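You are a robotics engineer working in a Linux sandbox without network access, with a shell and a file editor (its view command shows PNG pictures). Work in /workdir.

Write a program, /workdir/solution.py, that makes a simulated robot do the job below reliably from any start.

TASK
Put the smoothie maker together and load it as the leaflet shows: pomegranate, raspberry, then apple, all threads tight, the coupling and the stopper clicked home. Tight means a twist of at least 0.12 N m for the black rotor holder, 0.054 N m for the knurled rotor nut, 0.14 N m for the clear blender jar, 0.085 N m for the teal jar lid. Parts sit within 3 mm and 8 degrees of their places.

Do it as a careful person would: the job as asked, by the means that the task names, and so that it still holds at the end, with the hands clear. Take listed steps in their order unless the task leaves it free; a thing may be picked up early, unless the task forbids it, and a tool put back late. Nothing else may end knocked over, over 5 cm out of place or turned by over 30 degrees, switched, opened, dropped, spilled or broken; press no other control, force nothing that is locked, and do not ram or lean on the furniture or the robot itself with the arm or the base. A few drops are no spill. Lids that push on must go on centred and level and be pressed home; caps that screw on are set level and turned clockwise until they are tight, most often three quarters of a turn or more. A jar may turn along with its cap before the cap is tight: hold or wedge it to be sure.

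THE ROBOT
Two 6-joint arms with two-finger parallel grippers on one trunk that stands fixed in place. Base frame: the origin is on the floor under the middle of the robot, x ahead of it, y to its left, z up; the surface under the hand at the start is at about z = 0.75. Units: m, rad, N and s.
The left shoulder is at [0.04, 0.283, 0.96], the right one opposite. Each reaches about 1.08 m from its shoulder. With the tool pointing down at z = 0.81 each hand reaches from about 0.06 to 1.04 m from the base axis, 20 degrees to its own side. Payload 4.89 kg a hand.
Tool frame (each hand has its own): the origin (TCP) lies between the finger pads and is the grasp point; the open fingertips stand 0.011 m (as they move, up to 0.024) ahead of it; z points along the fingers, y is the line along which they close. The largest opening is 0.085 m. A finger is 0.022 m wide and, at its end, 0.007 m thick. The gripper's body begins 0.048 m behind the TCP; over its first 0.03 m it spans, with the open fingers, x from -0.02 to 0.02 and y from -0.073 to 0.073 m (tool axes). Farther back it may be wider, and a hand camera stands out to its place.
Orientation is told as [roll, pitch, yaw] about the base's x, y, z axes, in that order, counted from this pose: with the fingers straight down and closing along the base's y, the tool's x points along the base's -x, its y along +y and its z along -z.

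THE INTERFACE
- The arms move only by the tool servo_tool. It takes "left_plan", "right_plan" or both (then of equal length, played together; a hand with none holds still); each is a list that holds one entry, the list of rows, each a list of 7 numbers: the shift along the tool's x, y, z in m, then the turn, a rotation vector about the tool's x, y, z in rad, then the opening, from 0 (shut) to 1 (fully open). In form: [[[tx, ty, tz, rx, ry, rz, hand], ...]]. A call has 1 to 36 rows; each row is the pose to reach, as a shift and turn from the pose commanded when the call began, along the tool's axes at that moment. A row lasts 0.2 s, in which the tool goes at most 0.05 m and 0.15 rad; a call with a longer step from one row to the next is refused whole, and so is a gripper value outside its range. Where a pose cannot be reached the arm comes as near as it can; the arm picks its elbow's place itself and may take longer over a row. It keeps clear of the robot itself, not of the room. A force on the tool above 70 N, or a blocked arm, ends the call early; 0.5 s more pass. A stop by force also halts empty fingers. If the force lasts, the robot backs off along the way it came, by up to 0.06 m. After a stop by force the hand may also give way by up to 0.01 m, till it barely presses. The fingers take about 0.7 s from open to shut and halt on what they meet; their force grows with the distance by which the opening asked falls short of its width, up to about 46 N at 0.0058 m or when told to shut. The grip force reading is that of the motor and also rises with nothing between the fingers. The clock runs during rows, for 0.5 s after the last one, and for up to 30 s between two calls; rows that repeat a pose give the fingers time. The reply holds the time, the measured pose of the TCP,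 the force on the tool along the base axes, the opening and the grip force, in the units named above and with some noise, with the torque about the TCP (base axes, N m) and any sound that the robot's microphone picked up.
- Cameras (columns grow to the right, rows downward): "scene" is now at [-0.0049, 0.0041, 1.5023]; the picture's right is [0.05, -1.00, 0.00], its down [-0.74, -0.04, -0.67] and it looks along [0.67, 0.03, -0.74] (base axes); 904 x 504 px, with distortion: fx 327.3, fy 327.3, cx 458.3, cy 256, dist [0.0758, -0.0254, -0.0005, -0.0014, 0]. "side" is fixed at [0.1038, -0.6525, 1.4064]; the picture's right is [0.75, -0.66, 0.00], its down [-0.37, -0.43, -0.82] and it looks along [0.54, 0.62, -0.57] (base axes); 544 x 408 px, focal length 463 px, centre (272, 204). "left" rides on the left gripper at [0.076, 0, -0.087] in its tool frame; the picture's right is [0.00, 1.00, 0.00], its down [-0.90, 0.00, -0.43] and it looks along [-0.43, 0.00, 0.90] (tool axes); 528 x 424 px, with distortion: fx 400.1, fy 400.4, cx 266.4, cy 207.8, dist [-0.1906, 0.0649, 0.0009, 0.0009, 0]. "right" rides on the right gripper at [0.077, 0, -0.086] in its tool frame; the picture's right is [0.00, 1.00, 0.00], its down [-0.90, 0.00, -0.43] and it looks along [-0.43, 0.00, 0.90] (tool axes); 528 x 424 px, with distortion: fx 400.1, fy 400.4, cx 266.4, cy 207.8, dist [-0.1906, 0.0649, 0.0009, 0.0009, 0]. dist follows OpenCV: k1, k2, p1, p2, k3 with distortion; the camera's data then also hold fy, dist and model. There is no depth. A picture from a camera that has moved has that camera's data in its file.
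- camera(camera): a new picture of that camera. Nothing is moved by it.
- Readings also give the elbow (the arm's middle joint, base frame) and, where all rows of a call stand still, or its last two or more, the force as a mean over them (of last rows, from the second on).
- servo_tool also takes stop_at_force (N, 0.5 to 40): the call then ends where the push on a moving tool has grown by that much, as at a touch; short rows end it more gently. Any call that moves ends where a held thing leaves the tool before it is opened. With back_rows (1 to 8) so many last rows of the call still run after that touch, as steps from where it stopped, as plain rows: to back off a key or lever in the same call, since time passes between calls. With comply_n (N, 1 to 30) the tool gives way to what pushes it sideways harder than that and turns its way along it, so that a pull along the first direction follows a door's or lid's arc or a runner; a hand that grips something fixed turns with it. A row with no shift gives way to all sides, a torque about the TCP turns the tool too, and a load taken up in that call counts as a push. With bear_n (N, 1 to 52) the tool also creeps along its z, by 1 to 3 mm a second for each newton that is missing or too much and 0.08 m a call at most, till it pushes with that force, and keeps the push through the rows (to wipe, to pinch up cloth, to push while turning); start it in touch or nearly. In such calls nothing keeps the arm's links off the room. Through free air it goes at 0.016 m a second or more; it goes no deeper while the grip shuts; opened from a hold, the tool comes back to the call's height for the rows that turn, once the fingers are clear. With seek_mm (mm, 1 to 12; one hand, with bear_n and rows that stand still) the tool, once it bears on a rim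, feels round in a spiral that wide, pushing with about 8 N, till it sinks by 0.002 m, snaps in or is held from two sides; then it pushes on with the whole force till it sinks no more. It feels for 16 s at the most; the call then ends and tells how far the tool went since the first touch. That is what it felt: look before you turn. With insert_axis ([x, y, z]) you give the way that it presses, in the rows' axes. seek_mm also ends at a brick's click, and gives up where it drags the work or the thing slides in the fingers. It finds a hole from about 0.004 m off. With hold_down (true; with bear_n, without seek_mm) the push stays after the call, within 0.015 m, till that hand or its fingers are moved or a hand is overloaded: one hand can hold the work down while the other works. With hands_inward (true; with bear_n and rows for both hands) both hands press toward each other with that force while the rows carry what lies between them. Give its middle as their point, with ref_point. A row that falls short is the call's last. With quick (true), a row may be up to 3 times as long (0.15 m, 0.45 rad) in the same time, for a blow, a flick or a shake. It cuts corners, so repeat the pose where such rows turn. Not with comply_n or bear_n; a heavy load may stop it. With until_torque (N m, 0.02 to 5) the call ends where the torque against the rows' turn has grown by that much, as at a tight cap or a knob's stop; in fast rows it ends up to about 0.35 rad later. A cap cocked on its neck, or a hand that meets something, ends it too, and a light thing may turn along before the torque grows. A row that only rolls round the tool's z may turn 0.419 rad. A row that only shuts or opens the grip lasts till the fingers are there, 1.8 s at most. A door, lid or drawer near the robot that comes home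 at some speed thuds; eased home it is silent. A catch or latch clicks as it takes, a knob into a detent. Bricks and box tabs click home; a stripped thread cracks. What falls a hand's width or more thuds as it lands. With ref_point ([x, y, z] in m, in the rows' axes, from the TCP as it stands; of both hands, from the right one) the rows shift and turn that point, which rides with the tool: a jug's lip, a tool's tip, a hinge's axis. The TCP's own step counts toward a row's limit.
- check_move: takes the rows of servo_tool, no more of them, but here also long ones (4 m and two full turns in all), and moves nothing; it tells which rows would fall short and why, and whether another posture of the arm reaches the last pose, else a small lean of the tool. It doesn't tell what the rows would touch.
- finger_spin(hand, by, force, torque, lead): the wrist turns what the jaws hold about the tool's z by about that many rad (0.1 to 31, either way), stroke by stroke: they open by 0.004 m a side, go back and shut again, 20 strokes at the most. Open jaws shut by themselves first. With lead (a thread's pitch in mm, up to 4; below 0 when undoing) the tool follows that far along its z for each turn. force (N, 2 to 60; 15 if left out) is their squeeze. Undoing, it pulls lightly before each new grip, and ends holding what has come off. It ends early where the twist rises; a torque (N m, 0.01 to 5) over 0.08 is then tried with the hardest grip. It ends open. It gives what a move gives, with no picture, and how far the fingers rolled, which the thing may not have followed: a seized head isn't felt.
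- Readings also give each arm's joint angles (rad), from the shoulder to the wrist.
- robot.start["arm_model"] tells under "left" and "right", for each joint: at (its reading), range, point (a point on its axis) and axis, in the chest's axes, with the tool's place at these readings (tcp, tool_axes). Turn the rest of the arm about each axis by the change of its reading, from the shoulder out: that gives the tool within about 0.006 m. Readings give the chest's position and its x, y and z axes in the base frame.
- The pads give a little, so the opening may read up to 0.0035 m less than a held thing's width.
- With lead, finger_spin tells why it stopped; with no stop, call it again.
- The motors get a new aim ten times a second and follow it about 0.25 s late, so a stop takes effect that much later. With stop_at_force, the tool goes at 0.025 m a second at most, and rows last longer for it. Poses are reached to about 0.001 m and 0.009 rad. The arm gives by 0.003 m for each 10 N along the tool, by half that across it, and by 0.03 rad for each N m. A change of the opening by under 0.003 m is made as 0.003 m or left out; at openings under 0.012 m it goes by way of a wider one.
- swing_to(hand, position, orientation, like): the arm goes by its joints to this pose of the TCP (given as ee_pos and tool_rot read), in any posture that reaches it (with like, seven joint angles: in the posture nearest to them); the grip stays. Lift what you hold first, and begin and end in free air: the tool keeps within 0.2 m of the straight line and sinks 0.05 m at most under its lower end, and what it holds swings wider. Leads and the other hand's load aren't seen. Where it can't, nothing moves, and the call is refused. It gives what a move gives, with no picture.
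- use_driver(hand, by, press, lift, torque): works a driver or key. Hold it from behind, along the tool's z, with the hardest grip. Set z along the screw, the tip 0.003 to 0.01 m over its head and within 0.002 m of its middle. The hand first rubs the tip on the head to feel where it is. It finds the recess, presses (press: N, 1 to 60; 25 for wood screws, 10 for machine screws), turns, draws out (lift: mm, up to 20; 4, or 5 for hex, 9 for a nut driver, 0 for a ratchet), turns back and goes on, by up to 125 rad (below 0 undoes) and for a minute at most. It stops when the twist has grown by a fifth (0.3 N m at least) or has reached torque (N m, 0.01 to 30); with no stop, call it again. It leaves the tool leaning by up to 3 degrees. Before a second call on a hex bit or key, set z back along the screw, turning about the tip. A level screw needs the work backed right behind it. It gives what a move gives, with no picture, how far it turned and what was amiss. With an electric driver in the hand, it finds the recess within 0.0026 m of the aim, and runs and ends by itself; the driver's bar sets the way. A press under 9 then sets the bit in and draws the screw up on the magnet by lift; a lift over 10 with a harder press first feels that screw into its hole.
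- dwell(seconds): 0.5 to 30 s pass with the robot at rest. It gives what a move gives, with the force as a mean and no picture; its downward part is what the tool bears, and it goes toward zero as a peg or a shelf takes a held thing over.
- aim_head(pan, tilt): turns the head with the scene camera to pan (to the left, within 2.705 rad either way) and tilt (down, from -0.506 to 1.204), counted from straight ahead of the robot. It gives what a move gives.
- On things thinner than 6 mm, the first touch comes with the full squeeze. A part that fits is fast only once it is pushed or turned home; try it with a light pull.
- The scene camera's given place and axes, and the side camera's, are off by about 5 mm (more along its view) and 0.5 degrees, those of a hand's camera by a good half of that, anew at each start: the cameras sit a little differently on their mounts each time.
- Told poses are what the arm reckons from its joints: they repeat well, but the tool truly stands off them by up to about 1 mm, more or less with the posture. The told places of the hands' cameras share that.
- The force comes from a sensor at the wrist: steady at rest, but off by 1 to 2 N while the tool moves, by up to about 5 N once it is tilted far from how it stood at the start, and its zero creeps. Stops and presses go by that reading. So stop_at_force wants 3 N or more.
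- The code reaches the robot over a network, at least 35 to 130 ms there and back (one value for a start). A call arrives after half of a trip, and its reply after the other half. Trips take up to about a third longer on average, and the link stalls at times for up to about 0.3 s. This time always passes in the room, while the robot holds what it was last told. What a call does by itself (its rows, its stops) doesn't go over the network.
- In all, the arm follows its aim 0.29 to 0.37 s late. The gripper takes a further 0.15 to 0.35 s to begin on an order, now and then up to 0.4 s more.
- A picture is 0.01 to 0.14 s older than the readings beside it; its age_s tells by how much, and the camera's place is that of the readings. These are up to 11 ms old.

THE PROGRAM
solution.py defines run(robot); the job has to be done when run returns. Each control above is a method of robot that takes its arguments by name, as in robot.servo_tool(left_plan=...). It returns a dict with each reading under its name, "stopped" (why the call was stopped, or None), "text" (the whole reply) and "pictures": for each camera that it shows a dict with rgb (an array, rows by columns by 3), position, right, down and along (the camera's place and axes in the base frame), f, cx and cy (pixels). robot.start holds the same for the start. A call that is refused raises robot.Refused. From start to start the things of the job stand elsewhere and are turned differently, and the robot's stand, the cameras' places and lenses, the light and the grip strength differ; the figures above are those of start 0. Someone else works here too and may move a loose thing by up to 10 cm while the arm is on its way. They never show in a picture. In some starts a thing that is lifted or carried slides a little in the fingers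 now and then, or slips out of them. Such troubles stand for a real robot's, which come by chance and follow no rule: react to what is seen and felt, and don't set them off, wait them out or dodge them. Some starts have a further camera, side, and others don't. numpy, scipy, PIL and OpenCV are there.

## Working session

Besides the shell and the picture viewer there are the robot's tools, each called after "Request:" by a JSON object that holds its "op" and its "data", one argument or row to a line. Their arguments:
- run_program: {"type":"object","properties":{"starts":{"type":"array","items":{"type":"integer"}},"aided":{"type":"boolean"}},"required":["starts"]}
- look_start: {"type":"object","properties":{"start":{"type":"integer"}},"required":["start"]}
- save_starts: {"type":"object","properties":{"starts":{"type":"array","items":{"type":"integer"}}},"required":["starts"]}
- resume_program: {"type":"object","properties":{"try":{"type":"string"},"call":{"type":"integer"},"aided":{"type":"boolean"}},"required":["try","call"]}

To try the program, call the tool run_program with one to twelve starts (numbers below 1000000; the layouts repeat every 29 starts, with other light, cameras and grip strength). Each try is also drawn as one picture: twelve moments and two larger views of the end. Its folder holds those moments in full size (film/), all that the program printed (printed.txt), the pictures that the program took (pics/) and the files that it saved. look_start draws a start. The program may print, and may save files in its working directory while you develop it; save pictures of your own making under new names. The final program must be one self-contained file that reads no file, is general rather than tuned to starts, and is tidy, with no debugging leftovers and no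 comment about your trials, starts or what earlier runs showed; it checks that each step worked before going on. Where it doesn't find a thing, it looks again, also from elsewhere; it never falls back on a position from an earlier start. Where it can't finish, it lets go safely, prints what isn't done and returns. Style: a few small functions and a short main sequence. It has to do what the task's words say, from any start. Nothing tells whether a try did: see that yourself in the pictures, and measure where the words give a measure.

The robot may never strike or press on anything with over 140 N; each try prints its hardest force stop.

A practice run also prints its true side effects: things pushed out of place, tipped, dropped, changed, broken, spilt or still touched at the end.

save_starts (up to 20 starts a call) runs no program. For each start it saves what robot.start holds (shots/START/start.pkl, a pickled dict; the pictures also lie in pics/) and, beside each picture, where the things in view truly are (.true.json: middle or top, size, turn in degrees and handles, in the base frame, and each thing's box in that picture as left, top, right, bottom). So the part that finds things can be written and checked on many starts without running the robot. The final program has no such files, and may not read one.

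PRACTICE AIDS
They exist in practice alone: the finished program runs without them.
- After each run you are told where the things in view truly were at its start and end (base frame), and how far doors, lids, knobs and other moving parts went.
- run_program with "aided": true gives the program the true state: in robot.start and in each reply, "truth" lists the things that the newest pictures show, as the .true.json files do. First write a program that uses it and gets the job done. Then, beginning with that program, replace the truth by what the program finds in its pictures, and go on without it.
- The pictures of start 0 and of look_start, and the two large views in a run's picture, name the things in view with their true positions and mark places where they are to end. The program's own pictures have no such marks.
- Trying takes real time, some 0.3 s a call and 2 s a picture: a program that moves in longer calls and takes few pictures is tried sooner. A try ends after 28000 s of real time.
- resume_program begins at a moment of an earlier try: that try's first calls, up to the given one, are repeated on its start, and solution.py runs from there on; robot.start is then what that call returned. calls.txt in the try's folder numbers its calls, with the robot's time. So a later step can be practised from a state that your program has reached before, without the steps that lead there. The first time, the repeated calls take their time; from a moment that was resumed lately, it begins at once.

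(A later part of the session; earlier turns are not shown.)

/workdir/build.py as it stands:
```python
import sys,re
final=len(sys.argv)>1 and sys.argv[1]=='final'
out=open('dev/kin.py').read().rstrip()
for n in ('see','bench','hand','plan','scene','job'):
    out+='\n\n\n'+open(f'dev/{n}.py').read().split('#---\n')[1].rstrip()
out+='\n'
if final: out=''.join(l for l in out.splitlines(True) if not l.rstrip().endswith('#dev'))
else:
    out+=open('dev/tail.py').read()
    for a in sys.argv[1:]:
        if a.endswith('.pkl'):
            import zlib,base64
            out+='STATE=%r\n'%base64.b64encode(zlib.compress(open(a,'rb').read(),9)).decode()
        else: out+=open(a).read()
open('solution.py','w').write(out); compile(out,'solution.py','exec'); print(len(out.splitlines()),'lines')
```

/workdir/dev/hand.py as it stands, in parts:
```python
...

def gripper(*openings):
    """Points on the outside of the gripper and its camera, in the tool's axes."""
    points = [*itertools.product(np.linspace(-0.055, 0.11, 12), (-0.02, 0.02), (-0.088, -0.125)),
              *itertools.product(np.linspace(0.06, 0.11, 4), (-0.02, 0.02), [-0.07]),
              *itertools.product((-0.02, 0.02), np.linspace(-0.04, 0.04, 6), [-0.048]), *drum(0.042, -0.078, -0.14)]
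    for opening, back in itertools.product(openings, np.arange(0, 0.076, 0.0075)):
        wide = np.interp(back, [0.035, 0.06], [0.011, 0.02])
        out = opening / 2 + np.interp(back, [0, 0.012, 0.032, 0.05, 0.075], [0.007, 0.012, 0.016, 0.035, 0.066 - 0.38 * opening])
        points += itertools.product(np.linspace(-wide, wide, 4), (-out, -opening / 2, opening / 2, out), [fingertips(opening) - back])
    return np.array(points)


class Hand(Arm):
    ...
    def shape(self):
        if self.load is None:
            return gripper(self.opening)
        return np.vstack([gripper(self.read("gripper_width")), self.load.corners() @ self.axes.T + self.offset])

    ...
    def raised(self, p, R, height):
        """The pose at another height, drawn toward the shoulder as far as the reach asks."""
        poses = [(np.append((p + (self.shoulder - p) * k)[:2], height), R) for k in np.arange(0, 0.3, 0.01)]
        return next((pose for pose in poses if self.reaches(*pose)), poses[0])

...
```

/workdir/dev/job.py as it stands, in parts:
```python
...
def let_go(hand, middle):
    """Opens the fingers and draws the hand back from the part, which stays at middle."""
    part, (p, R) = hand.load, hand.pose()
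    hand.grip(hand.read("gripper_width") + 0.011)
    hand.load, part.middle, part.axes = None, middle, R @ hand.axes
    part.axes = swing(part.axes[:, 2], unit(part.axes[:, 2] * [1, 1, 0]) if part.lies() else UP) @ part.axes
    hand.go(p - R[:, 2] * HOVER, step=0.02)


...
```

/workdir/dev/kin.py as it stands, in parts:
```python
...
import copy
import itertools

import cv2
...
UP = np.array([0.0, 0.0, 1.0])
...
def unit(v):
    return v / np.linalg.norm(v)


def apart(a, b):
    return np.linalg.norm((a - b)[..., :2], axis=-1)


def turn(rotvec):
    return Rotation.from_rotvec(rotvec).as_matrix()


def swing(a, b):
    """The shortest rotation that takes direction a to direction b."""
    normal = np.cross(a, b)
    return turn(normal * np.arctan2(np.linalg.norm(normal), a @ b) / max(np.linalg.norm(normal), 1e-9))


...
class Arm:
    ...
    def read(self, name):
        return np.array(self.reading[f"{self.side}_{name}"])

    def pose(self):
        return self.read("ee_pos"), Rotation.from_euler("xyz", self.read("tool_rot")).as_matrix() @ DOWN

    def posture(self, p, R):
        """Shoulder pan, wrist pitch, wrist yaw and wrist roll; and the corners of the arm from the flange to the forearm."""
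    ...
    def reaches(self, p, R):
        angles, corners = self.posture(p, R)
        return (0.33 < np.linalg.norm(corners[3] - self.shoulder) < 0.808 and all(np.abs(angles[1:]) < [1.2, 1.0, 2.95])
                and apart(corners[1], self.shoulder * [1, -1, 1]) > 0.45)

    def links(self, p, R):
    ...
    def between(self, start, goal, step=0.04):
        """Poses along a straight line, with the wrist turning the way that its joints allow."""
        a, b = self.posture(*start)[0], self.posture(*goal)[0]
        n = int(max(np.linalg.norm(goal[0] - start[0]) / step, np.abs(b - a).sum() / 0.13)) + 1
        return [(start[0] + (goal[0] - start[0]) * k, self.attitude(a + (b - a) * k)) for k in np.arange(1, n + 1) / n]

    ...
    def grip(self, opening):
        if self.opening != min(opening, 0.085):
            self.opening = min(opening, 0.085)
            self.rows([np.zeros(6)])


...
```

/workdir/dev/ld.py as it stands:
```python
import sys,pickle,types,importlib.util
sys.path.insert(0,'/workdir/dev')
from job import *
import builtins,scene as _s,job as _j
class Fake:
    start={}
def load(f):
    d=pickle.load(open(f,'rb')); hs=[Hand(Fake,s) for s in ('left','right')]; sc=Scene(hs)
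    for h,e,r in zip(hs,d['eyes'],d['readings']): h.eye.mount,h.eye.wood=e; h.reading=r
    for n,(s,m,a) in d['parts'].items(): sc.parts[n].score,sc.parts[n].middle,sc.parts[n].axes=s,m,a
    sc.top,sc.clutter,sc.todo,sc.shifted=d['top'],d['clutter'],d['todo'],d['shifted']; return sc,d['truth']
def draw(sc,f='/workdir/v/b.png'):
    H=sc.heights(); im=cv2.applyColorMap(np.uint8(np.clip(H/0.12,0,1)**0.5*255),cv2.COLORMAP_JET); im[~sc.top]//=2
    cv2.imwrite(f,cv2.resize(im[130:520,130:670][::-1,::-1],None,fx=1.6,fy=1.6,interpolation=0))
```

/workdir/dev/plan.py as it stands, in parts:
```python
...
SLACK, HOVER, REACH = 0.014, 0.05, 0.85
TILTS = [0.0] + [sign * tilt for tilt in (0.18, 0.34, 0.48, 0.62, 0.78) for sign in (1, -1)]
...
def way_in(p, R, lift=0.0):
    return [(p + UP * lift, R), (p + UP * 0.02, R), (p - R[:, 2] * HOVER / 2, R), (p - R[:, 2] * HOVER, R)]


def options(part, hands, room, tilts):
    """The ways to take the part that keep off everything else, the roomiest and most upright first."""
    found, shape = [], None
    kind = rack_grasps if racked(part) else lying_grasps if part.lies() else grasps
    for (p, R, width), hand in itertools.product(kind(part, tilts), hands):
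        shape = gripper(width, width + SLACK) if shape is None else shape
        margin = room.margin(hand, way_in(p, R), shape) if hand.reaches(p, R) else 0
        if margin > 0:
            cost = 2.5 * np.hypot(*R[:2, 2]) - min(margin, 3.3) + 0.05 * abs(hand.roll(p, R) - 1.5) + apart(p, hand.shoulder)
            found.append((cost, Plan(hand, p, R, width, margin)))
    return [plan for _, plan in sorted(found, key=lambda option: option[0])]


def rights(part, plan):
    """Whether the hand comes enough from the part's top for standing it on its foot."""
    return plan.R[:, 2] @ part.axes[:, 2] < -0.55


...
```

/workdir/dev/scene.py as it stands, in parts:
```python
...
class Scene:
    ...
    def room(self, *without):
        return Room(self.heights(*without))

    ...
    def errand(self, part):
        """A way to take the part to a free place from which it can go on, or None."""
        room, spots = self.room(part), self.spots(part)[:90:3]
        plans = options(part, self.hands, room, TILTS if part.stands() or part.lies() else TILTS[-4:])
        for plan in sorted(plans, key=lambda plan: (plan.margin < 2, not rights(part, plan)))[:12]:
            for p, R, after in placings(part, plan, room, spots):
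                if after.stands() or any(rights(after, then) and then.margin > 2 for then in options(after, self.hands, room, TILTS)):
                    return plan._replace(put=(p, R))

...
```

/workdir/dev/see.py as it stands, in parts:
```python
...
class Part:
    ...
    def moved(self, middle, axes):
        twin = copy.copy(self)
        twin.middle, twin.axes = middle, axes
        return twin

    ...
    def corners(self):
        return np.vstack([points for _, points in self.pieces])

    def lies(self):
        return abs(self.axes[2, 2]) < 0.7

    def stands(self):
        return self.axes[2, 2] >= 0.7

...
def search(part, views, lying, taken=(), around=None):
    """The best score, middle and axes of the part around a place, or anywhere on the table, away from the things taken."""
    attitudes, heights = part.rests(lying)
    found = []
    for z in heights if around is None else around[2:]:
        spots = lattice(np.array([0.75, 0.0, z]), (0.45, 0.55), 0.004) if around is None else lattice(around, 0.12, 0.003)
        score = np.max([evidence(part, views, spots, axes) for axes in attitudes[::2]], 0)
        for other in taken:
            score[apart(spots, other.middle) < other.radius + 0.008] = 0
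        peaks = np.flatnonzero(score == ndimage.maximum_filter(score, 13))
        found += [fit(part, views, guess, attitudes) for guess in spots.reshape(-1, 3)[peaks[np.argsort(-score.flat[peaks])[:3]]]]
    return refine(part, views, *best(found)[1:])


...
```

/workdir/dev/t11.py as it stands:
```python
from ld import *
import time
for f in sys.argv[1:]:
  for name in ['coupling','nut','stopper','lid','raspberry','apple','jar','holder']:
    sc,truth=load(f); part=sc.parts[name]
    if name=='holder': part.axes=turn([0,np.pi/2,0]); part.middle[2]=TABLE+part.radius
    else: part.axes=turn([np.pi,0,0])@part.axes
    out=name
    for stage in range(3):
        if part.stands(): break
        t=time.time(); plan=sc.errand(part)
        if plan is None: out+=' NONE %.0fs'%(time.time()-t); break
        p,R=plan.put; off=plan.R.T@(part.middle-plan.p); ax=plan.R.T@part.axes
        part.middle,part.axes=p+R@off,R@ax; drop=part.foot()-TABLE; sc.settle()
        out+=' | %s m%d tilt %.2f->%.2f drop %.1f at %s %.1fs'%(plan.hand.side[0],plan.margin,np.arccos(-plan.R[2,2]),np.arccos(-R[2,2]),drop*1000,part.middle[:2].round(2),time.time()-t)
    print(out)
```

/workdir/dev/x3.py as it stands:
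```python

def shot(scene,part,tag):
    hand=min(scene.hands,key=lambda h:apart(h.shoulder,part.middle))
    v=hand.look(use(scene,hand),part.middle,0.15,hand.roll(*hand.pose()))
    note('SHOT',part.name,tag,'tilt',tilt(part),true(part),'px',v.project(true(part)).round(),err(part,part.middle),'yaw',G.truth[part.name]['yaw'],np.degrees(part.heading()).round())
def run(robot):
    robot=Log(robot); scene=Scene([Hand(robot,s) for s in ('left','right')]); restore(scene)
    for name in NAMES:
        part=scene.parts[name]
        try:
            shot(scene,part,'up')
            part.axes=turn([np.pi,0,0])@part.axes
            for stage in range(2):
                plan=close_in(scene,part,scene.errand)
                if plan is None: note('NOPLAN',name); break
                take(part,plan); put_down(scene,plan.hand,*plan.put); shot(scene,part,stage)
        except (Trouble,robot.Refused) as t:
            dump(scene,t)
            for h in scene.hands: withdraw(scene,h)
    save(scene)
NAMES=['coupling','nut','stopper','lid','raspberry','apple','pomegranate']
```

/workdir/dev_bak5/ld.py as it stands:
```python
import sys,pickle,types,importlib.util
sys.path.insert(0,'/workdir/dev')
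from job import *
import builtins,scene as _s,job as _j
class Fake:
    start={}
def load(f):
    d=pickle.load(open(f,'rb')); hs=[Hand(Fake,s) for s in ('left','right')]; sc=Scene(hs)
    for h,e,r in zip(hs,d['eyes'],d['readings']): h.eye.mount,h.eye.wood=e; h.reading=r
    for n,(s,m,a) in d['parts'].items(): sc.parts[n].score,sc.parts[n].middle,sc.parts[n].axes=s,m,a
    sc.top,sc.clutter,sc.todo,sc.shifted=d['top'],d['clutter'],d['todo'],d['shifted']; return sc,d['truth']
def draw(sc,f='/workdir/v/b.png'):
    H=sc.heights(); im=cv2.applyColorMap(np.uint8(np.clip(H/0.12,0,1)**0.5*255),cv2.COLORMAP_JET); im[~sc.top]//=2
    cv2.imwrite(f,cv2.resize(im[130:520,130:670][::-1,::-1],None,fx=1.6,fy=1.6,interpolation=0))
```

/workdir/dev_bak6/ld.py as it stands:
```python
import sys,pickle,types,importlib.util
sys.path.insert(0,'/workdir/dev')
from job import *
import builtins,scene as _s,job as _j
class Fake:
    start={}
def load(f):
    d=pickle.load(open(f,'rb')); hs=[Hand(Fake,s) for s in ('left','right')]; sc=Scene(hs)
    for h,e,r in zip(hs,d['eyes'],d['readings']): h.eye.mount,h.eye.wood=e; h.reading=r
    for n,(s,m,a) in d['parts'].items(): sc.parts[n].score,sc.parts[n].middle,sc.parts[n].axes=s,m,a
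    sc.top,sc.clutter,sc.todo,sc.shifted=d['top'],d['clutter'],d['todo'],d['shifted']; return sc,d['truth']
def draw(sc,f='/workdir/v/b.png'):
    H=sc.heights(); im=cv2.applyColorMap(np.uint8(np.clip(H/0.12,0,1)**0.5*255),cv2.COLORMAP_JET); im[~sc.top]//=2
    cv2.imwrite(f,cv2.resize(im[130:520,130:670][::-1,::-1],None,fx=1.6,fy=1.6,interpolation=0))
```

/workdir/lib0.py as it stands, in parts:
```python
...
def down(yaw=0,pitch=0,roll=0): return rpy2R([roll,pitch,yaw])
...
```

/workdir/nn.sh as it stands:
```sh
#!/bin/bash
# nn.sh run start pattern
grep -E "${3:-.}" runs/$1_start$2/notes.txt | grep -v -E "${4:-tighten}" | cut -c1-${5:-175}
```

```bash
cd /workdir && python3 - <<'E'
def sub(f,a,b,n=1):
    s=open(f).read(); assert s.count(a)==1,(f,a,s.count(a)); open(f,'w').write(s.replace(a,b))
K,S,H,P,C,J=(f'dev/{n}.py' for n in ('kin','see','hand','plan','scene','job'))
sub(C,'TILTS if part.stands() or part.lies() else TILTS[-4:])','TILTS)')
sub(K,'return v / np.linalg.norm(v)','return v / max(np.linalg.norm(v), 1e-9)')
sub(K,'import itertools\n','import functools\nimport itertools\n')
sub(H,'def gripper(*openings):','@functools.lru_cache\ndef gripper(*openings):')
sub(H,'gripper(self.read("gripper_width"))','gripper(float(self.read("gripper_width")))')
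sub(H,'hand.grip(hand.read','hand.grip(hand.read') if False else None
s=open(P).read()
a=s.index('def rights')
s=s[:a]+'''def setting(part, plan):
    """The turn that puts the part on its foot, or else on its side, as far as the grasp allows; and its middle's height then."""
    axis = part.axes[:, 2]
    for aim in (UP, unit((axis if part.lies() else -plan.R[:, 2]) * [1, 1, 0]), axis):
        Q = swing(axis, aim)
        height = part.radius if abs(aim[2]) < 0.7 else part.height / 2
        needed = 0.001 - ((gripper(plan.width, plan.width + SLACK) @ plan.R.T + plan.p - part.middle) @ Q[2]).min()
        if Q[2] @ plan.R[:, 2] < -0.55 and needed < height + 0.008:
            break
    return Q, max(height, needed)


def rights(part, plan):
    """Whether the grasp allows the part to be put on its foot, or on its side if it is upside down."""
    return setting(part, plan)[0][2] @ part.axes[:, 2] > min(part.axes[2, 2] + 0.5, 0.7)


def placings(part, plan, room, spots):
    """Poses in which the hand can put the part down, and the part as it then is; if on its side, with its top toward the arm."""
    hand, (tip, height) = plan.hand, setting(part, plan)
    shape = np.vstack([gripper(plan.width, plan.width + SLACK), (part.corners() @ part.axes.T + part.middle - plan.p) @ plan.R])
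    turns = [turn(UP * k * np.pi / 12) @ tip for k in range(24)]
    wrist = hand.posture(plan.p, plan.R)[0] * [0, 1, 0, 1]
    for middle in spots + UP * height:
        poses = [(middle + Q @ (plan.p - part.middle), Q @ plan.R, part.moved(middle, Q @ part.axes)) for Q in turns]
        poses = [pose for pose in poses if not pose[2].lies() or pose[2].axes[:, 2] @ unit(hand.shoulder - middle) > 0.8]
        poses.sort(key=lambda pose: np.abs(hand.posture(*pose[:2])[0] - wrist) @ [0, 1, 2, 0.3])
        yield from itertools.islice((pose for pose in poses if room.margin(hand, way_in(*pose[:2], 0.008), shape) > 3), 1)
'''
open(P,'w').write(s)
sub(P,'''    found, shape = [], None
''','''    found = []
''')
sub(P,'''        shape = gripper(width, width + SLACK) if shape is None else shape
        margin = room.margin(hand, way_in(p, R), shape) if''','''        margin = room.margin(hand, way_in(p, R), gripper(width, width + SLACK)) if''')
sub(K,'self.opening = min(opening, 0.085)\n','self.opening = min(float(opening), 0.085)\n')
sub(J,'''    part.axes = swing(part.axes[:, 2], unit(part.axes[:, 2] * [1, 1, 0]) if part.lies() else UP) @ part.axes
''','''    part.axes = swing(part.axes[:, 2], unit(part.axes[:, 2] * ([1, 1, 0] if part.lies() else UP))) @ part.axes
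''')
E
sed -i 's/range(3):/range(4):/' dev/t11.py; cd dev && python3 t11.py ../runs/054_start14/scene222.pkl $(ls ../runs/054_start10/scene*.pkl | sort -V | head -1)
```

```text
coupling | r m4 tilt 0.00->0.00 drop 0.0 at [ 0.58 -0.26] 0.5s | r m4 tilt nan->nan drop 3.2 at [ 0.58 -0.26] 2.3s | r m4 tilt nan->nan drop 3.2 at [ 0.58 -0.26] 2.3s | r m4 tilt nan->nan drop 3.2 at [ 0.58 -0.26] 2.3s
nut | r m4 tilt 0.00->0.00 drop 0.0 at [ 0.62 -0.2 ] 0.5s NONE 2s
stopper | r m3 tilt 0.00->0.00 drop 0.0 at [0.6 0. ] 0.6s | l m4 tilt 0.62->0.95 drop 2.1 at [0.56 0.04] 1.2s | l m3 tilt 0.62->0.95 drop 3.6 at [0.54 0.04] 0.1s
lid | l m4 tilt 0.00->0.00 drop 0.0 at [0.5  0.12] 0.5s | l m4 tilt 0.62->0.95 drop 0.0 at [0.48 0.1 ] 0.5s | l m4 tilt 0.78->0.95 drop 0.7 at [0.48 0.1 ] 0.2s
raspberry | r m4 tilt 0.00->0.00 drop 0.0 at [ 0.6  -0.36] 0.4s | r m4 tilt 0.62->0.95 drop 0.0 at [ 0.6  -0.28] 0.7s | r m4 tilt 0.65->0.95 drop 0.7 at [ 0.6  -0.28] 0.1s
apple | r m4 tilt 0.00->0.00 drop 0.0 at [ 0.54 -0.18] 0.5s NONE 11s
jar | r m4 tilt 0.00->0.00 drop 0.0 at [ 0.5  -0.06] 0.6s | r m4 tilt 0.62->0.95 drop 0.0 at [ 0.5  -0.02] 1.1s | r m4 tilt 0.70->0.95 drop 0.0 at [0.5 0. ] 0.2s
holder | r m4 tilt 0.00->0.00 drop 0.0 at [ 0.62 -0.28] 0.8s | r m4 tilt 0.65->0.95 drop 0.0 at [ 0.54 -0.28] 0.2s
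coupling | l m4 tilt 0.00->0.00 drop 0.0 at [0.62 0.2 ] 0.5s NONE 5s
nut | l m4 tilt 0.00->0.00 drop 0.0 at [0.58 0.12] 0.5s NONE 3s
stopper | r m4 tilt 0.00->0.00 drop 0.0 at [ 0.56 -0.24] 0.5s NONE 4s
lid | l m4 tilt 0.00->0.00 drop 0.0 at [0.62 0.06] 0.5s | l m4 tilt 0.62->0.95 drop 0.0 at [ 0.42 -0.08] 1.8s | l m4 tilt 0.62->0.95 drop 2.5 at [ 0.42 -0.06] 0.2s
raspberry | r m4 tilt 0.00->0.00 drop 0.0 at [ 0.56 -0.02] 0.5s | l m3 tilt 0.62->0.95 drop 0.0 at [ 0.46 -0.04] 0.4s | l m4 tilt 0.65->0.95 drop 0.7 at [ 0.46 -0.04] 0.1s
apple | r m4 tilt 0.00->0.00 drop 0.0 at [ 0.52 -0.16] 0.5s NONE 17s
jar | l m4 tilt 0.00->0.00 drop 0.0 at [0.5  0.06] 0.6s | l m4 tilt 0.62->0.95 drop 0.0 at [0.46 0.06] 0.4s | r m4 tilt 0.78->0.95 drop 0.0 at [0.46 0.06] 0.2s
holder | l m4 tilt 0.00->0.00 drop 0.0 at [0.78 0.04] 0.3s | l m4 tilt 0.62->0.95 drop 0.0 at [0.78 0.04] 0.2s/workdir/dev/t11.py:15: RuntimeWarning: invalid value encountered in arccos
  out+=' | %s m%d tilt %.2f->%.2f drop %.1f at %s %.1fs'%(plan.hand.side[0],plan.margin,np.arccos(-plan.R[2,2]),np.arccos(-R[2,2]),drop*1000,part.middle[:2].round(2),time.time()-t)
```

```bash
cd /workdir && python3 - <<'E'
def sub(f,a,b,n=1):
    s=open(f).read(); assert s.count(a)==1,(f,a,s.count(a)); open(f,'w').write(s.replace(a,b))
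K,S,H,P,C,J=(f'dev/{n}.py' for n in ('kin','see','hand','plan','scene','job'))
sub(P,'if Q[2] @ plan.R[:, 2] < -0.55 and needed','if aim @ Q @ axis > 0.9 and Q[2] @ plan.R[:, 2] < -0.55 and needed')
sub(P,'''        poses = [pose for pose in poses if not pose[2].lies() or pose[2].axes[:, 2] @ unit(hand.shoulder - middle) > 0.8]
        poses.sort(key=lambda pose: np.abs(hand.posture(*pose[:2])[0] - wrist) @ [0, 1, 2, 0.3])
''','''        poses.sort(key=lambda pose: (max(0.8 - pose[2].axes[:, 2] @ unit(hand.shoulder - middle), 0) * pose[2].lies(),
                                     np.abs(hand.posture(*pose[:2])[0] - wrist) @ [0, 1, 2, 0.3]))
''')
sub(P,'if on its side, with its top toward the arm','on its side, its top points at the arm')
E
sed -i 's/np.arccos(-plan.R\[2,2\]),np.arccos(-R\[2,2\])/np.arccos(min(1,-plan.R[2,2])),np.arccos(min(1,-R[2,2]))/' dev/t11.py; cd dev && python3 t11.py ../runs/054_start14/scene222.pkl $(ls ../runs/054_start10/scene*.pkl | sort -V | head -1)
```

```text
coupling | r m2 tilt 0.62->0.95 drop 4.4 at [ 0.46 -0.14] 0.4s | r m3 tilt 0.78->0.79 drop 7.0 at [ 0.46 -0.14] 0.1s
nut | r m4 tilt 0.62->0.95 drop 4.2 at [ 0.62 -0.2 ] 0.3s | r m3 tilt 0.62->0.95 drop 5.7 at [ 0.62 -0.2 ] 0.1s
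stopper | l m4 tilt 0.62->0.95 drop 2.1 at [0.42 0.04] 0.7s | l m4 tilt 0.62->0.95 drop 3.6 at [0.42 0.04] 0.1s
lid | l m4 tilt 0.62->0.95 drop 0.0 at [0.48 0.1 ] 0.5s | l m4 tilt 0.78->0.95 drop 0.7 at [0.48 0.1 ] 0.2s
raspberry | r m4 tilt 0.62->0.95 drop 0.0 at [ 0.56 -0.4 ] 0.6s | r m4 tilt 0.70->0.95 drop 0.0 at [ 0.56 -0.4 ] 0.1s
apple | r m4 tilt 0.62->0.95 drop 0.0 at [0.44 0.04] 2.0s | r m4 tilt 0.70->0.95 drop 0.0 at [ 0.44 -0.16] 0.2s
jar | r m4 tilt 0.62->0.95 drop 0.0 at [ 0.5  -0.06] 0.5s | r m3 tilt 0.65->0.95 drop 0.0 at [ 0.5  -0.06] 0.2s
holder | r m4 tilt 0.00->0.00 drop 0.0 at [ 0.62 -0.28] 0.9s | r m4 tilt 0.65->0.95 drop 0.0 at [ 0.54 -0.28] 0.2s
coupling | l m4 tilt 0.62->0.95 drop 4.4 at [0.42 0.12] 0.4s | l m4 tilt 0.62->0.95 drop 4.6 at [0.42 0.12] 0.1s
nut | l m4 tilt 0.62->0.95 drop 4.2 at [0.38 0.12] 0.6s | l m4 tilt 0.62->0.95 drop 5.7 at [0.38 0.12] 0.1s
stopper | r m4 tilt 0.62->0.95 drop 2.1 at [ 0.46 -0.26] 0.4s | r m4 tilt 0.62->0.95 drop 3.6 at [ 0.46 -0.26] 0.1s
lid | l m4 tilt 0.62->0.95 drop 0.0 at [ 0.44 -0.06] 0.7s | l m4 tilt 0.62->0.95 drop 2.5 at [ 0.42 -0.04] 0.2s
raspberry | l m4 tilt 0.62->0.95 drop 0.0 at [ 0.46 -0.04] 0.8s | l m4 tilt 0.65->0.95 drop 0.7 at [ 0.46 -0.04] 0.1s
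apple | r m4 tilt 0.62->0.95 drop 0.0 at [ 0.52 -0.16] 0.4s | r m4 tilt 0.62->0.95 drop 0.7 at [ 0.52 -0.16] 0.1s
jar | l m4 tilt 0.62->0.95 drop 0.0 at [0.5  0.06] 0.5s | l m4 tilt 0.62->0.95 drop 0.0 at [0.5  0.06] 0.2s
holder | l m4 tilt 0.00->0.00 drop 0.0 at [0.78 0.04] 0.3s | l m4 tilt 0.62->0.95 drop 0.0 at [0.78 0.04] 0.2s
```

```bash
cd /workdir && python3 build.py dev/x3.py runs/054_start14/scene222.pkl
```

```text
1280 lines
```

Request:
{"op": "resume_program", "data": {
  "try": "054_start14",
  "call": 222,
  "aided": true
}}

```text
start 14: the program ran to its end; ended at 1119 s after 372 calls; force stops 0; side effects: none; picture: runs/057_start14/film.png
truly, at the start (base frame, m): white motor base middle [0.766, -0.16, 0.788], turned -89.0 degrees; pink sealing ring middle [0.75, 0.093, 0.768], turned -92.0 degrees; steel rotor middle [0.841, 0.09, 0.771], turned -92.0 degrees; frozen pomegranate puck middle [0.611, -0.107, 0.763], turned 156.0 degrees; frozen raspberry puck middle [0.792, -0.358, 0.77], turned -88.0 degrees; frozen apple puck middle [0.871, -0.113, 0.763], turned -54.0 degrees; orange drive coupling middle [0.674, -0.105, 0.757], turned -101.0 degrees; black rotor holder middle [0.792, -0.013, 0.777], turned -88.0 degrees; knurled rotor nut middle [1.037, 0.043, 0.756], turned 80.0 degrees; clear blender jar middle [0.89, -0.031, 0.811], turned -88.0 degrees; teal jar lid middle [0.825, 0.198, 0.76], turned 79.0 degrees; white stopper middle [0.584, -0.028, 0.759], turned 173.0 degrees; small drying board middle [0.793, 0.092, 0.76], turned -92.0 degrees; red bottle cap middle [0.68, -0.445, 0.758], turned -90.0 degrees; pink bottle cap middle [0.68, -0.515, 0.758], turned -90.0 degrees; pink bottle cap middle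 [0.745, -0.445, 0.758], turned -90.0 degrees
truly, at the end (base frame, m):
```

```bash
cd /workdir; ./nn.sh 057 14 . 'held|hover' 150; cat crop.py
```

```text
[228 t457 p1] SHOT coupling up tilt 0 [0.674,-0.105,0.757] px [266.0,140.0] e[1.1,1.2,0.0] yaw -101.000 0.000
[232 t466 p2] locate coupling was 0.64 near 0.85 far 0.85 e[1.1,1.2,0.0] moved [0.0,0.0,0.0]
[239 t480 p3] gripped coupling 0.0155 [0.0,-0.2,0.2]
[241 t481 p4] TROUBLE the right hand finds no way ['put_down', 'travel']
[250 t498 p5] put coupling [-0.8,0.2,-0.9]
[258 t519 p6] SHOT nut up tilt 0 [0.62,-0.2,0.756] px [267.0,148.0] e[0.6,-0.5,0.0] yaw 64.000 -15.000
[262 t524 p7] locate nut was 0.55 near 0.76 far 0.76 e[1.5,0.1,0.0] moved [0.9,0.6,0.0]
[271 t539 p9] locate nut was 0.55 near 0.76 far 0.76 e[1.5,0.4,0.0] moved [0.0,0.3,0.0]
[278 t553 p10] gripped nut 0.0209 [-0.0,-0.3,0.1]
[280 t554 p11] TROUBLE the right hand finds no way ['put_down', 'travel']
[289 t570 p12] put nut [-0.3,0.2,-1.0]
[297 t593 p13] SHOT stopper up tilt 0 [0.584,-0.028,0.759] px [264.0,145.0] e[0.9,-0.1,0.0] yaw 173.000 0.000
[304 t610 p14] locate stopper was 0.61 near 0.81 far 0.81 e[-0.3,-0.4,0.0] moved [-1.2,-0.3,0.0]
[311 t625 p15] gripped stopper 0.0248 [-0.4,0.3,0.2]
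[318 t637 p17] put stopper [-0.1,-0.1,-0.5]
[325 t646 p18] SHOT stopper 0 tilt 90 [0.42,0.039,0.763] px [264.0,163.0] e[-0.3,0.9,-0.5] yaw -75.000 -165.000
[329 t650 p19] locate stopper was 0.61 near 0.69 far 0.77 e[0.1,0.9,-0.5] moved [0.4,-0.0,0.0]
[341 t682 p20] gripped stopper 0.0252 [0.2,-0.4,-0.6]
[348 t693 p22] put stopper [-0.0,0.1,-0.7]
[356 t715 p23] SHOT stopper 1 tilt 178 [0.421,0.04,0.762] px [267.0,154.0] e[-0.5,0.5,-3.0] yaw -52.000 122.000
[360 t718 p24] SHOT lid up tilt 0 [0.499,0.119,0.76] px [268.0,157.0] e[1.1,0.5,0.5] yaw 64.000 -15.000
[365 t730 p25] locate lid was 0.71 near 0.77 far 0.81 e[0.5,0.2,0.5] moved [-0.6,-0.3,0.0]
[374 t746 p27] locate lid was 0.71 near 0.77 far 0.81 e[0.5,0.5,0.5] moved [0.0,0.3,0.0]
[381 t761 p28] gripped lid 0.0576 [0.1,-0.6,0.7]
[388 t774 p30] put lid [0.3,-0.0,-0.1]
[395 t781 p31] SHOT lid 0 tilt 0 [0.499,0.119,0.76] px [252.0,112.0] e[20.5,1.2,19.5] yaw 64.000 165.000
[399 t785 p32] locate lid was 0.71 near 0.78 far 0.84 e[20.8,1.5,19.5] moved [0.3,0.3,0.0]
[406 t799 p33] gripped lid 0.0572 [-0.9,0.2,0.3]
[413 t810 p35] put lid [-0.5,0.0,1.3]
[420 t818 p36] SHOT lid 1 tilt 0 [0.499,0.119,0.76] px [268.0,161.0] e[0.2,1.0,0.5] yaw 64.000 -45.000
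[427 t837 p37] SHOT raspberry up tilt 0 [0.6,-0.361,0.763] px [255.0,142.0] e[0.4,1.0,0.0] yaw -88.000 0.000
[431 t850 p38] locate raspberry was 0.72 near 0.90 far 0.90 e[1.6,0.4,0.0] moved [1.2,-0.6,0.0]
[438 t866 p39] gripped raspberry 0.0457 [-0.5,0.0,1.1]
[445 t878 p41] put raspberry [0.5,-0.1,-1.1]
[452 t886 p42] SHOT raspberry 0 tilt 0 [0.6,-0.361,0.763] px [292.0,317.0] e[-59.7,42.0,10.0] yaw -88.000 104.000
[456 t894 p43] locate raspberry was 0.72 near 0.77 far 0.77 e[-60.6,42.0,10.0] moved [-0.9,0.0,0.0]
[463 t907 p44] gripped raspberry 0.0464 [-0.5,-0.4,1.0]
[470 t921 p46] put raspberry [0.0,0.3,-6.1]
[477 t932 p47] SHOT raspberry 1 tilt 0 [0.6,-0.361,0.763] px [131.0,-50.0] e[-80.7,42.1,0.0] yaw -88.000 -166.000
[481 t938 p48] SHOT apple up tilt 0 [0.539,-0.181,0.763] px [259.0,139.0] e[1.1,0.7,0.0] yaw -54.000 -0.000
[485 t947 p49] locate apple was 0.54 near 0.74 far 0.74 e[1.7,1.9,0.0] moved [0.6,1.2,0.0]
[492 t962 p50] gripped apple 0.0464 [-0.2,-0.0,-0.3]
[499 t974 p52] put apple [-0.4,-0.1,-0.8]
[506 t984 p53] SHOT apple 0 tilt 0 [0.539,-0.181,0.763] px [575.0,460.0] e[60.7,-218.9,10.0] yaw -54.000 -120.000
[510 t988 p54] locate apple was 0.54 near 0.73 far 0.73 e[65.8,-219.5,10.0] moved [5.1,-0.6,0.0]
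[517 t1002 p55] gripped apple 0.0457 [0.1,-0.5,0.3]
[524 t1013 p57] put apple [-0.4,0.5,-0.9]
[531 t1022 p58] SHOT apple 1 tilt 0 [0.539,-0.181,0.763] px [383.0,581.0] e[60.7,-218.8,0.0] yaw -54.000 30.000
[535 t1027 p59] SHOT pomegranate up tilt 0 [0.611,-0.107,0.763] px [267.0,143.0] e[1.9,1.0,0.0] yaw 156.000 0.000
[539 t1030 p60] locate pomegranate was 0.54 near 0.82 far 0.82 e[1.6,0.7,0.0] moved [-0.3,-0.3,0.0]
[546 t1045 p61] gripped pomegranate 0.0461 [0.1,-0.5,0.2]
[553 t1057 p63] put pomegranate [-0.1,-0.2,-0.5]
[560 t1065 p64] SHOT pomegranate 0 tilt 0 [0.611,-0.107,0.763] px [266.0,115.0] e[8.8,6.6,10.0] yaw 156.000 -120.000
[564 t1069 p65] locate pomegranate was 0.54 near 0.57 far 0.57 e[11.2,6.9,10.0] moved [2.4,0.3,0.0]
[573 t1084 p67] locate pomegranate was 0.54 near 0.55 far 0.56 e[11.0,7.1,10.0] moved [-0.2,0.2,0.0]
[580 t1099 p68] gripped pomegranate 0.0457 [0.1,0.6,-0.6]
[587 t1111 p70] put pomegranate [0.2,-0.1,-0.7]
[594 t1119 p71] SHOT pomegranate 1 tilt 0 [0.611,-0.107,0.763] px [263.0,111.0] e[9.4,7.5,0.0] yaw 156.000 -60.000
import sys,glob,os,json,cv2,numpy as np
# crop.py half scale cols RUN_START:p[@x,y] ...
half,scale,cols=int(sys.argv[1]),float(sys.argv[2]),int(sys.argv[3]); T=[]
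for a in sys.argv[4:]:
    r,p=a.split(':'); x,y=264,200
    if '@' in p: p,c=p.split('@'); x,y=map(int,c.split(','))
    d=glob.glob(f'runs/{r.split("_")[0]}_start{r.split("_")[1]}')[0]
    L=[f for f in sorted(glob.glob(d+'/pics/*.png'),key=lambda f:int(os.path.basename(f).split('_')[0])) if not os.path.basename(f).startswith('000')]
    im=cv2.getRectSubPix(cv2.imread(L[int(p)-1]),(2*half,2*half),(x,y)); im=cv2.resize(im,None,fx=scale,fy=scale,interpolation=cv2.INTER_CUBIC)
    cv2.putText(im,a,(2,12),0,0.4,(0,255,255),1); T.append(im)
T+=[T[0]*0]*(-len(T)%cols)
cv2.imwrite('v/a.png',np.vstack([np.hstack(T[i:i+cols]) for i in range(0,len(T),cols)]))
```

```bash
cd /workdir && python3 crop.py 80 1.6 6 057_14:1@266,140 057_14:6@267,148 057_14:13@264,145 057_14:18@264,160 057_14:23@267,154 057_14:24@268,157 057_14:31@264,150 057_14:36@264,150 057_14:37@264,150 057_14:42@264,150 057_14:47@264,150 057_14:48@264,150 057_14:53@264,150 057_14:58@264,150 057_14:59@264,150 057_14:64@264,150 057_14:71@264,150; grep -n "truth" runs/057_start14/*.txt | head -3
```

```text
(no output)
```

View /workdir/v/a.png

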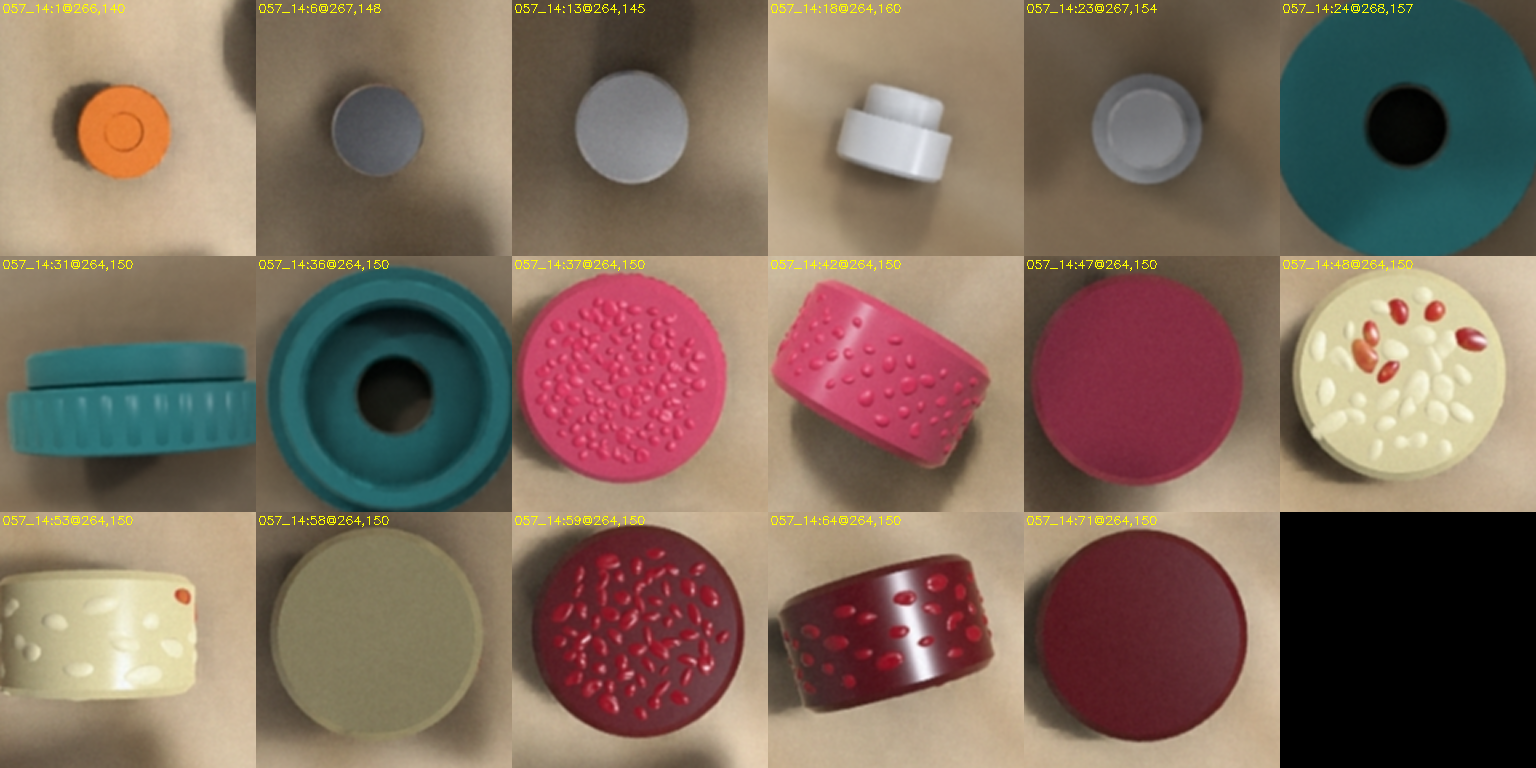

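```bash
cd /workdir/dev && cat > t12.py <<'E'
from ld import *
for f,name in (('../runs/057_start14/scene241.pkl','coupling'),('../runs/057_start14/scene280.pkl','nut')):
    sc,truth=load(f); part=sc.parts[name]; plan=sc.errand(part); h=plan.hand; p,R=plan.put
    print(name,h.side,plan.p.round(3),h.posture(plan.p,plan.R)[0].round(2),'->',p.round(3),h.posture(p,R)[0].round(2), h.pose()[0])
    h.load,h.offset,h.axes=part,plan.R.T@(part.middle-plan.p),plan.R.T@part.axes
    room=sc.room(); start=h.pose(); shape=h.shape(); p=p+UP*.02
    for height in np.arange(.85,1.1,.05):
        corners = [h.raised(*start, height), h.raised(p, R, height), (p, R)]
        print(round(height,2),[''.join(str(room.margin(h,[q],shape)).replace('-1','x') for q in h.between(*leg,.015)) for leg in zip([start]+corners,corners)])
    print([h.posture(*q)[0].round(2).tolist() for q in h.between(corners[0],corners[1],.015)][::6])
E
python3 t12.py
```

```text
coupling right [ 0.673 -0.095  0.777] [ 0.49 -0.16 -0.6  -1.85] -> [ 0.443 -0.13   0.774] [ 0.76  0.37 -0.9   2.04] [ 0.6722 -0.0954  0.7974]
0.85 ['4444', '44444410000000020000000000000100000234x', 'x444']
0.9 ['4444444', '444444444444444444444433334444444444444', '4xxxx444']
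0.95 ['44444444444', '444444444444444444444444444444444444444', '4444xxxx444']
1.0 ['44444444444444', '444444444444444444444444444444444444444', '4444444xxxx444']
1.05 ['44444444444444444', '444444444444444444444444444444444444444', '44444444444xxxx444']
1.1 ['444444444444444444444', '444444444444444444444444444444444444444', '44444444444444xxxx444']
[[0.5, -0.14, -0.61, -1.74], [0.53, -0.05, -0.65, -1.14], [0.56, 0.04, -0.7, -0.53], [0.6, 0.12, -0.74, 0.07], [0.64, 0.21, -0.79, 0.67], [0.69, 0.28, -0.83, 1.26], [0.74, 0.35, -0.88, 1.84]]
nut right [ 0.617 -0.208  0.777] [-0.09  0.29  0.56  1.06] -> [ 0.442 -0.13   0.774] [ 0.77  0.37 -0.9   2.03] [ 0.6169 -0.2077  0.7973]
0.85 ['4444', '444444444444444444321123xx', 'x444']
0.9 ['4444444', '44444444444444444444444444', 'xxxxx444']
0.95 ['44444444444', '44444444444444444444444444', '4444xxxx444']
1.0 ['44444444444444', '44444444444444444444444444', '4444444xxxx444']
1.05 ['44444444444444444', '44444444444444444444444444', '44444444444xxxx444']
1.1 ['444444444444444444444', '44444444444444444444444444', '44444444444444xxxx444']
[[-0.07, 0.29, 0.5, 1.1], [0.11, 0.31, 0.17, 1.35], [0.31, 0.33, -0.16, 1.57], [0.53, 0.35, -0.5, 1.78], [0.73, 0.37, -0.84, 2.0]]
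```

```bash
cd /workdir && python3 - <<'E'
def sub(f,a,b,n=1):
    s=open(f).read(); assert s.count(a)==1,(f,a,s.count(a)); open(f,'w').write(s.replace(a,b))
K,S,H,P,C,J=(f'dev/{n}.py' for n in ('kin','see','hand','plan','scene','job'))
sub(K,'''        return (0.33 < np.linalg.norm(corners[3] - self.shoulder) < 0.808 and all(np.abs(angles[1:]) < [1.2, 1.0, 2.95])
                and apart(corners[1], self.shoulder * [1, -1, 1]) > 0.45)
''','''        x, y, z = corners[3] - self.shoulder
        return (np.linalg.norm([x, y, max(z, 0)]) > 0.33 and np.linalg.norm([x, y, z]) < 0.808
                and all(np.abs(angles[1:]) < [1.2, 1.0, 2.95]) and apart(corners[1], self.shoulder * [1, -1, 1]) > 0.45)
''')
E
sed -i "s/^NAMES=.*/NAMES=['coupling','nut','jar','rotor']/" dev/x3.py; python3 build.py dev/x3.py runs/054_start14/scene222.pkl
```

```text
1281 lines
```

Request:
{"op": "resume_program", "data": {
  "try": "054_start14",
  "call": 222,
  "aided": true
}}

```text
start 14: the program ran to its end; ended at 823 s after 232 calls; force stops 0; side effects: none; picture: runs/058_start14/film.png
truly, at the start (base frame, m): white motor base middle [0.766, -0.16, 0.788], turned -89.0 degrees; pink sealing ring middle [0.75, 0.093, 0.768], turned -92.0 degrees; steel rotor middle [0.841, 0.09, 0.771], turned -92.0 degrees; frozen pomegranate puck middle [0.611, -0.107, 0.763], turned 156.0 degrees; frozen raspberry puck middle [0.792, -0.358, 0.77], turned -88.0 degrees; frozen apple puck middle [0.871, -0.113, 0.763], turned -54.0 degrees; orange drive coupling middle [0.674, -0.105, 0.757], turned -101.0 degrees; black rotor holder middle [0.792, -0.013, 0.777], turned -88.0 degrees; knurled rotor nut middle [1.037, 0.043, 0.756], turned 80.0 degrees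; clear blender jar middle [0.89, -0.031, 0.811], turned -88.0 degrees; teal jar lid middle [0.825, 0.198, 0.76], turned 79.0 degrees; white stopper middle [0.584, -0.028, 0.759], turned 173.0 degrees; small drying board middle [0.793, 0.092, 0.76], turned -92.0 degrees; red bottle cap middle [0.68, -0.445, 0.758], turned -90.0 degrees; pink bottle cap middle [0.68, -0.515, 0.758], turned -90.0 degrees; pink bottle cap middle [0.745, -0.445, 0.758], turned -90.0 degrees
truly, at the end (base frame, m):
```

```bash
cd /workdir; ./nn.sh 058 14 . 'held|hover' 150
```

```text
[228 t457 p1] SHOT coupling up tilt 0 [0.674,-0.105,0.757] px [266.0,143.0] e[1.1,1.2,0.0] yaw -101.000 0.000
[232 t466 p2] locate coupling was 0.64 near 0.85 far 0.85 e[1.1,0.9,0.0] moved [0.0,-0.3,0.0]
[239 t480 p3] gripped coupling 0.0158 [-0.7,0.1,0.1]
[247 t496 p5] put coupling [0.5,0.2,-0.6]
[254 t508 p6] SHOT coupling 0 tilt 90 [0.44,-0.18,0.76] px [258.0,143.0] e[0.6,0.1,0.2] yaw 44.000 -45.000
[258 t516 p7] locate coupling was 0.64 near 0.58 far 0.58 e[1.8,1.2,0.2] moved [1.2,1.1,0.0]
[265 t531 p8] gripped coupling 0.0155 [0.4,-0.5,0.0]
[272 t543 p10] put coupling [0.0,-0.1,-1.0]
[279 t556 p11] SHOT coupling 1 tilt 180 [0.44,-0.18,0.757] px [257.0,145.0] e[0.0,-0.1,0.0] yaw -23.000 -121.000
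[283 t560 p12] SHOT nut up tilt 0 [0.62,-0.2,0.756] px [259.0,144.0] e[0.6,-0.5,0.0] yaw 64.000 -15.000
[287 t568 p13] locate nut was 0.55 near 0.76 far 0.76 e[1.8,0.7,0.0] moved [1.2,1.2,0.0]
[296 t583 p15] locate nut was 0.55 near 0.76 far 0.76 e[1.5,0.4,0.0] moved [-0.3,-0.3,0.0]
[303 t597 p16] gripped nut 0.0209 [0.3,-0.4,0.1]
[310 t610 p18] put nut [0.1,-0.4,-0.8]
[317 t619 p19] SHOT nut 0 tilt 85 [0.618,-0.202,0.76] px [248.0,150.0] e[2.0,1.8,0.4] yaw -152.000 105.000
[321 t624 p20] locate nut was 0.55 near 0.43 far 0.44 e[2.5,1.6,0.4] moved [0.5,-0.2,0.0]
[328 t639 p21] gripped nut 0.0202 [0.1,0.6,0.3]
[335 t650 p23] put nut [0.2,-0.0,-0.8]
[342 t659 p24] SHOT nut 1 tilt 180 [0.62,-0.2,0.759] px [253.0,150.0] e[0.2,0.3,-3.0] yaw 109.000 175.000
[346 t663 p25] SHOT jar up tilt 0 [0.499,-0.061,0.811] px [250.0,147.0] e[0.7,0.7,-0.0] yaw -88.000 0.000
[350 t672 p26] locate jar was 0.48 near 0.02 far 0.31 e[1.0,0.4,-0.0] moved [0.3,-0.3,0.0]
[357 t684 p27] gripped jar 0.058 [-0.8,-0.2,-0.3]
[364 t692 p29] put jar [-0.8,-0.0,-0.5]
[370 t699 p30] SHOT jar 0 tilt 0 [0.499,-0.061,0.811] px [266.0,145.0] e[0.2,1.1,-0.0] yaw -88.000 0.000
[374 t702 p31] locate jar was 0.48 near 0.24 far 0.24 e[1.4,1.1,-0.0] moved [1.2,-0.0,0.0]
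[381 t714 p32] gripped jar 0.058 [0.1,-0.2,0.1]
[388 t722 p34] put jar [-0.5,0.1,-0.0]
[394 t729 p35] SHOT jar 1 tilt 0 [0.499,-0.061,0.811] px [267.0,147.0] e[0.5,1.2,0.0] yaw -88.000 -0.000
[398 t734 p36] SHOT rotor up tilt 0 [0.68,-0.02,0.755] px [265.0,149.0] e[0.4,0.1,0.0] yaw -107.000 -16.000
[405 t752 p37] locate rotor was 0.33 near 0.24 far 0.46 e[-0.3,0.1,0.0] moved [-0.7,0.0,0.0]
[415 t777 p38] gripped rotor 0.0259 [-0.6,-0.4,0.0]
[422 t784 p40] put rotor [0.6,0.2,0.2]
[429 t793 p41] SHOT rotor 0 tilt 0 [0.68,-0.02,0.755] px [265.0,150.0] e[0.5,0.1,0.0] yaw -107.000 73.000
[433 t796 p42] locate rotor was 0.33 near 0.49 far 0.49 e[2.3,0.7,0.0] moved [1.8,0.6,0.0]
[440 t808 p43] gripped rotor 0.0259 [-0.3,-0.3,0.4]
[447 t815 p45] put rotor [-0.4,-0.3,0.4]
[454 t823 p46] SHOT rotor 1 tilt 0 [0.68,-0.02,0.755] px [263.0,147.0] e[-0.5,-0.2,0.0] yaw -107.000 72.000
```

```bash
cd /workdir && python3 crop.py 50 2.5 5 058_14:1@266,143 058_14:6@258,143 058_14:11@257,145 058_14:12@259,144 058_14:19@248,150 058_14:24@253,150 058_14:36@265,149 058_14:41@265,149 058_14:46@263,147 058_14:25@250,147; grep -c . runs/058_start14/log.txt; ls runs/058_start14/pics | tail -4
```

```text
232
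494_right.json
494_right.png
502_right.json
502_right.png
```

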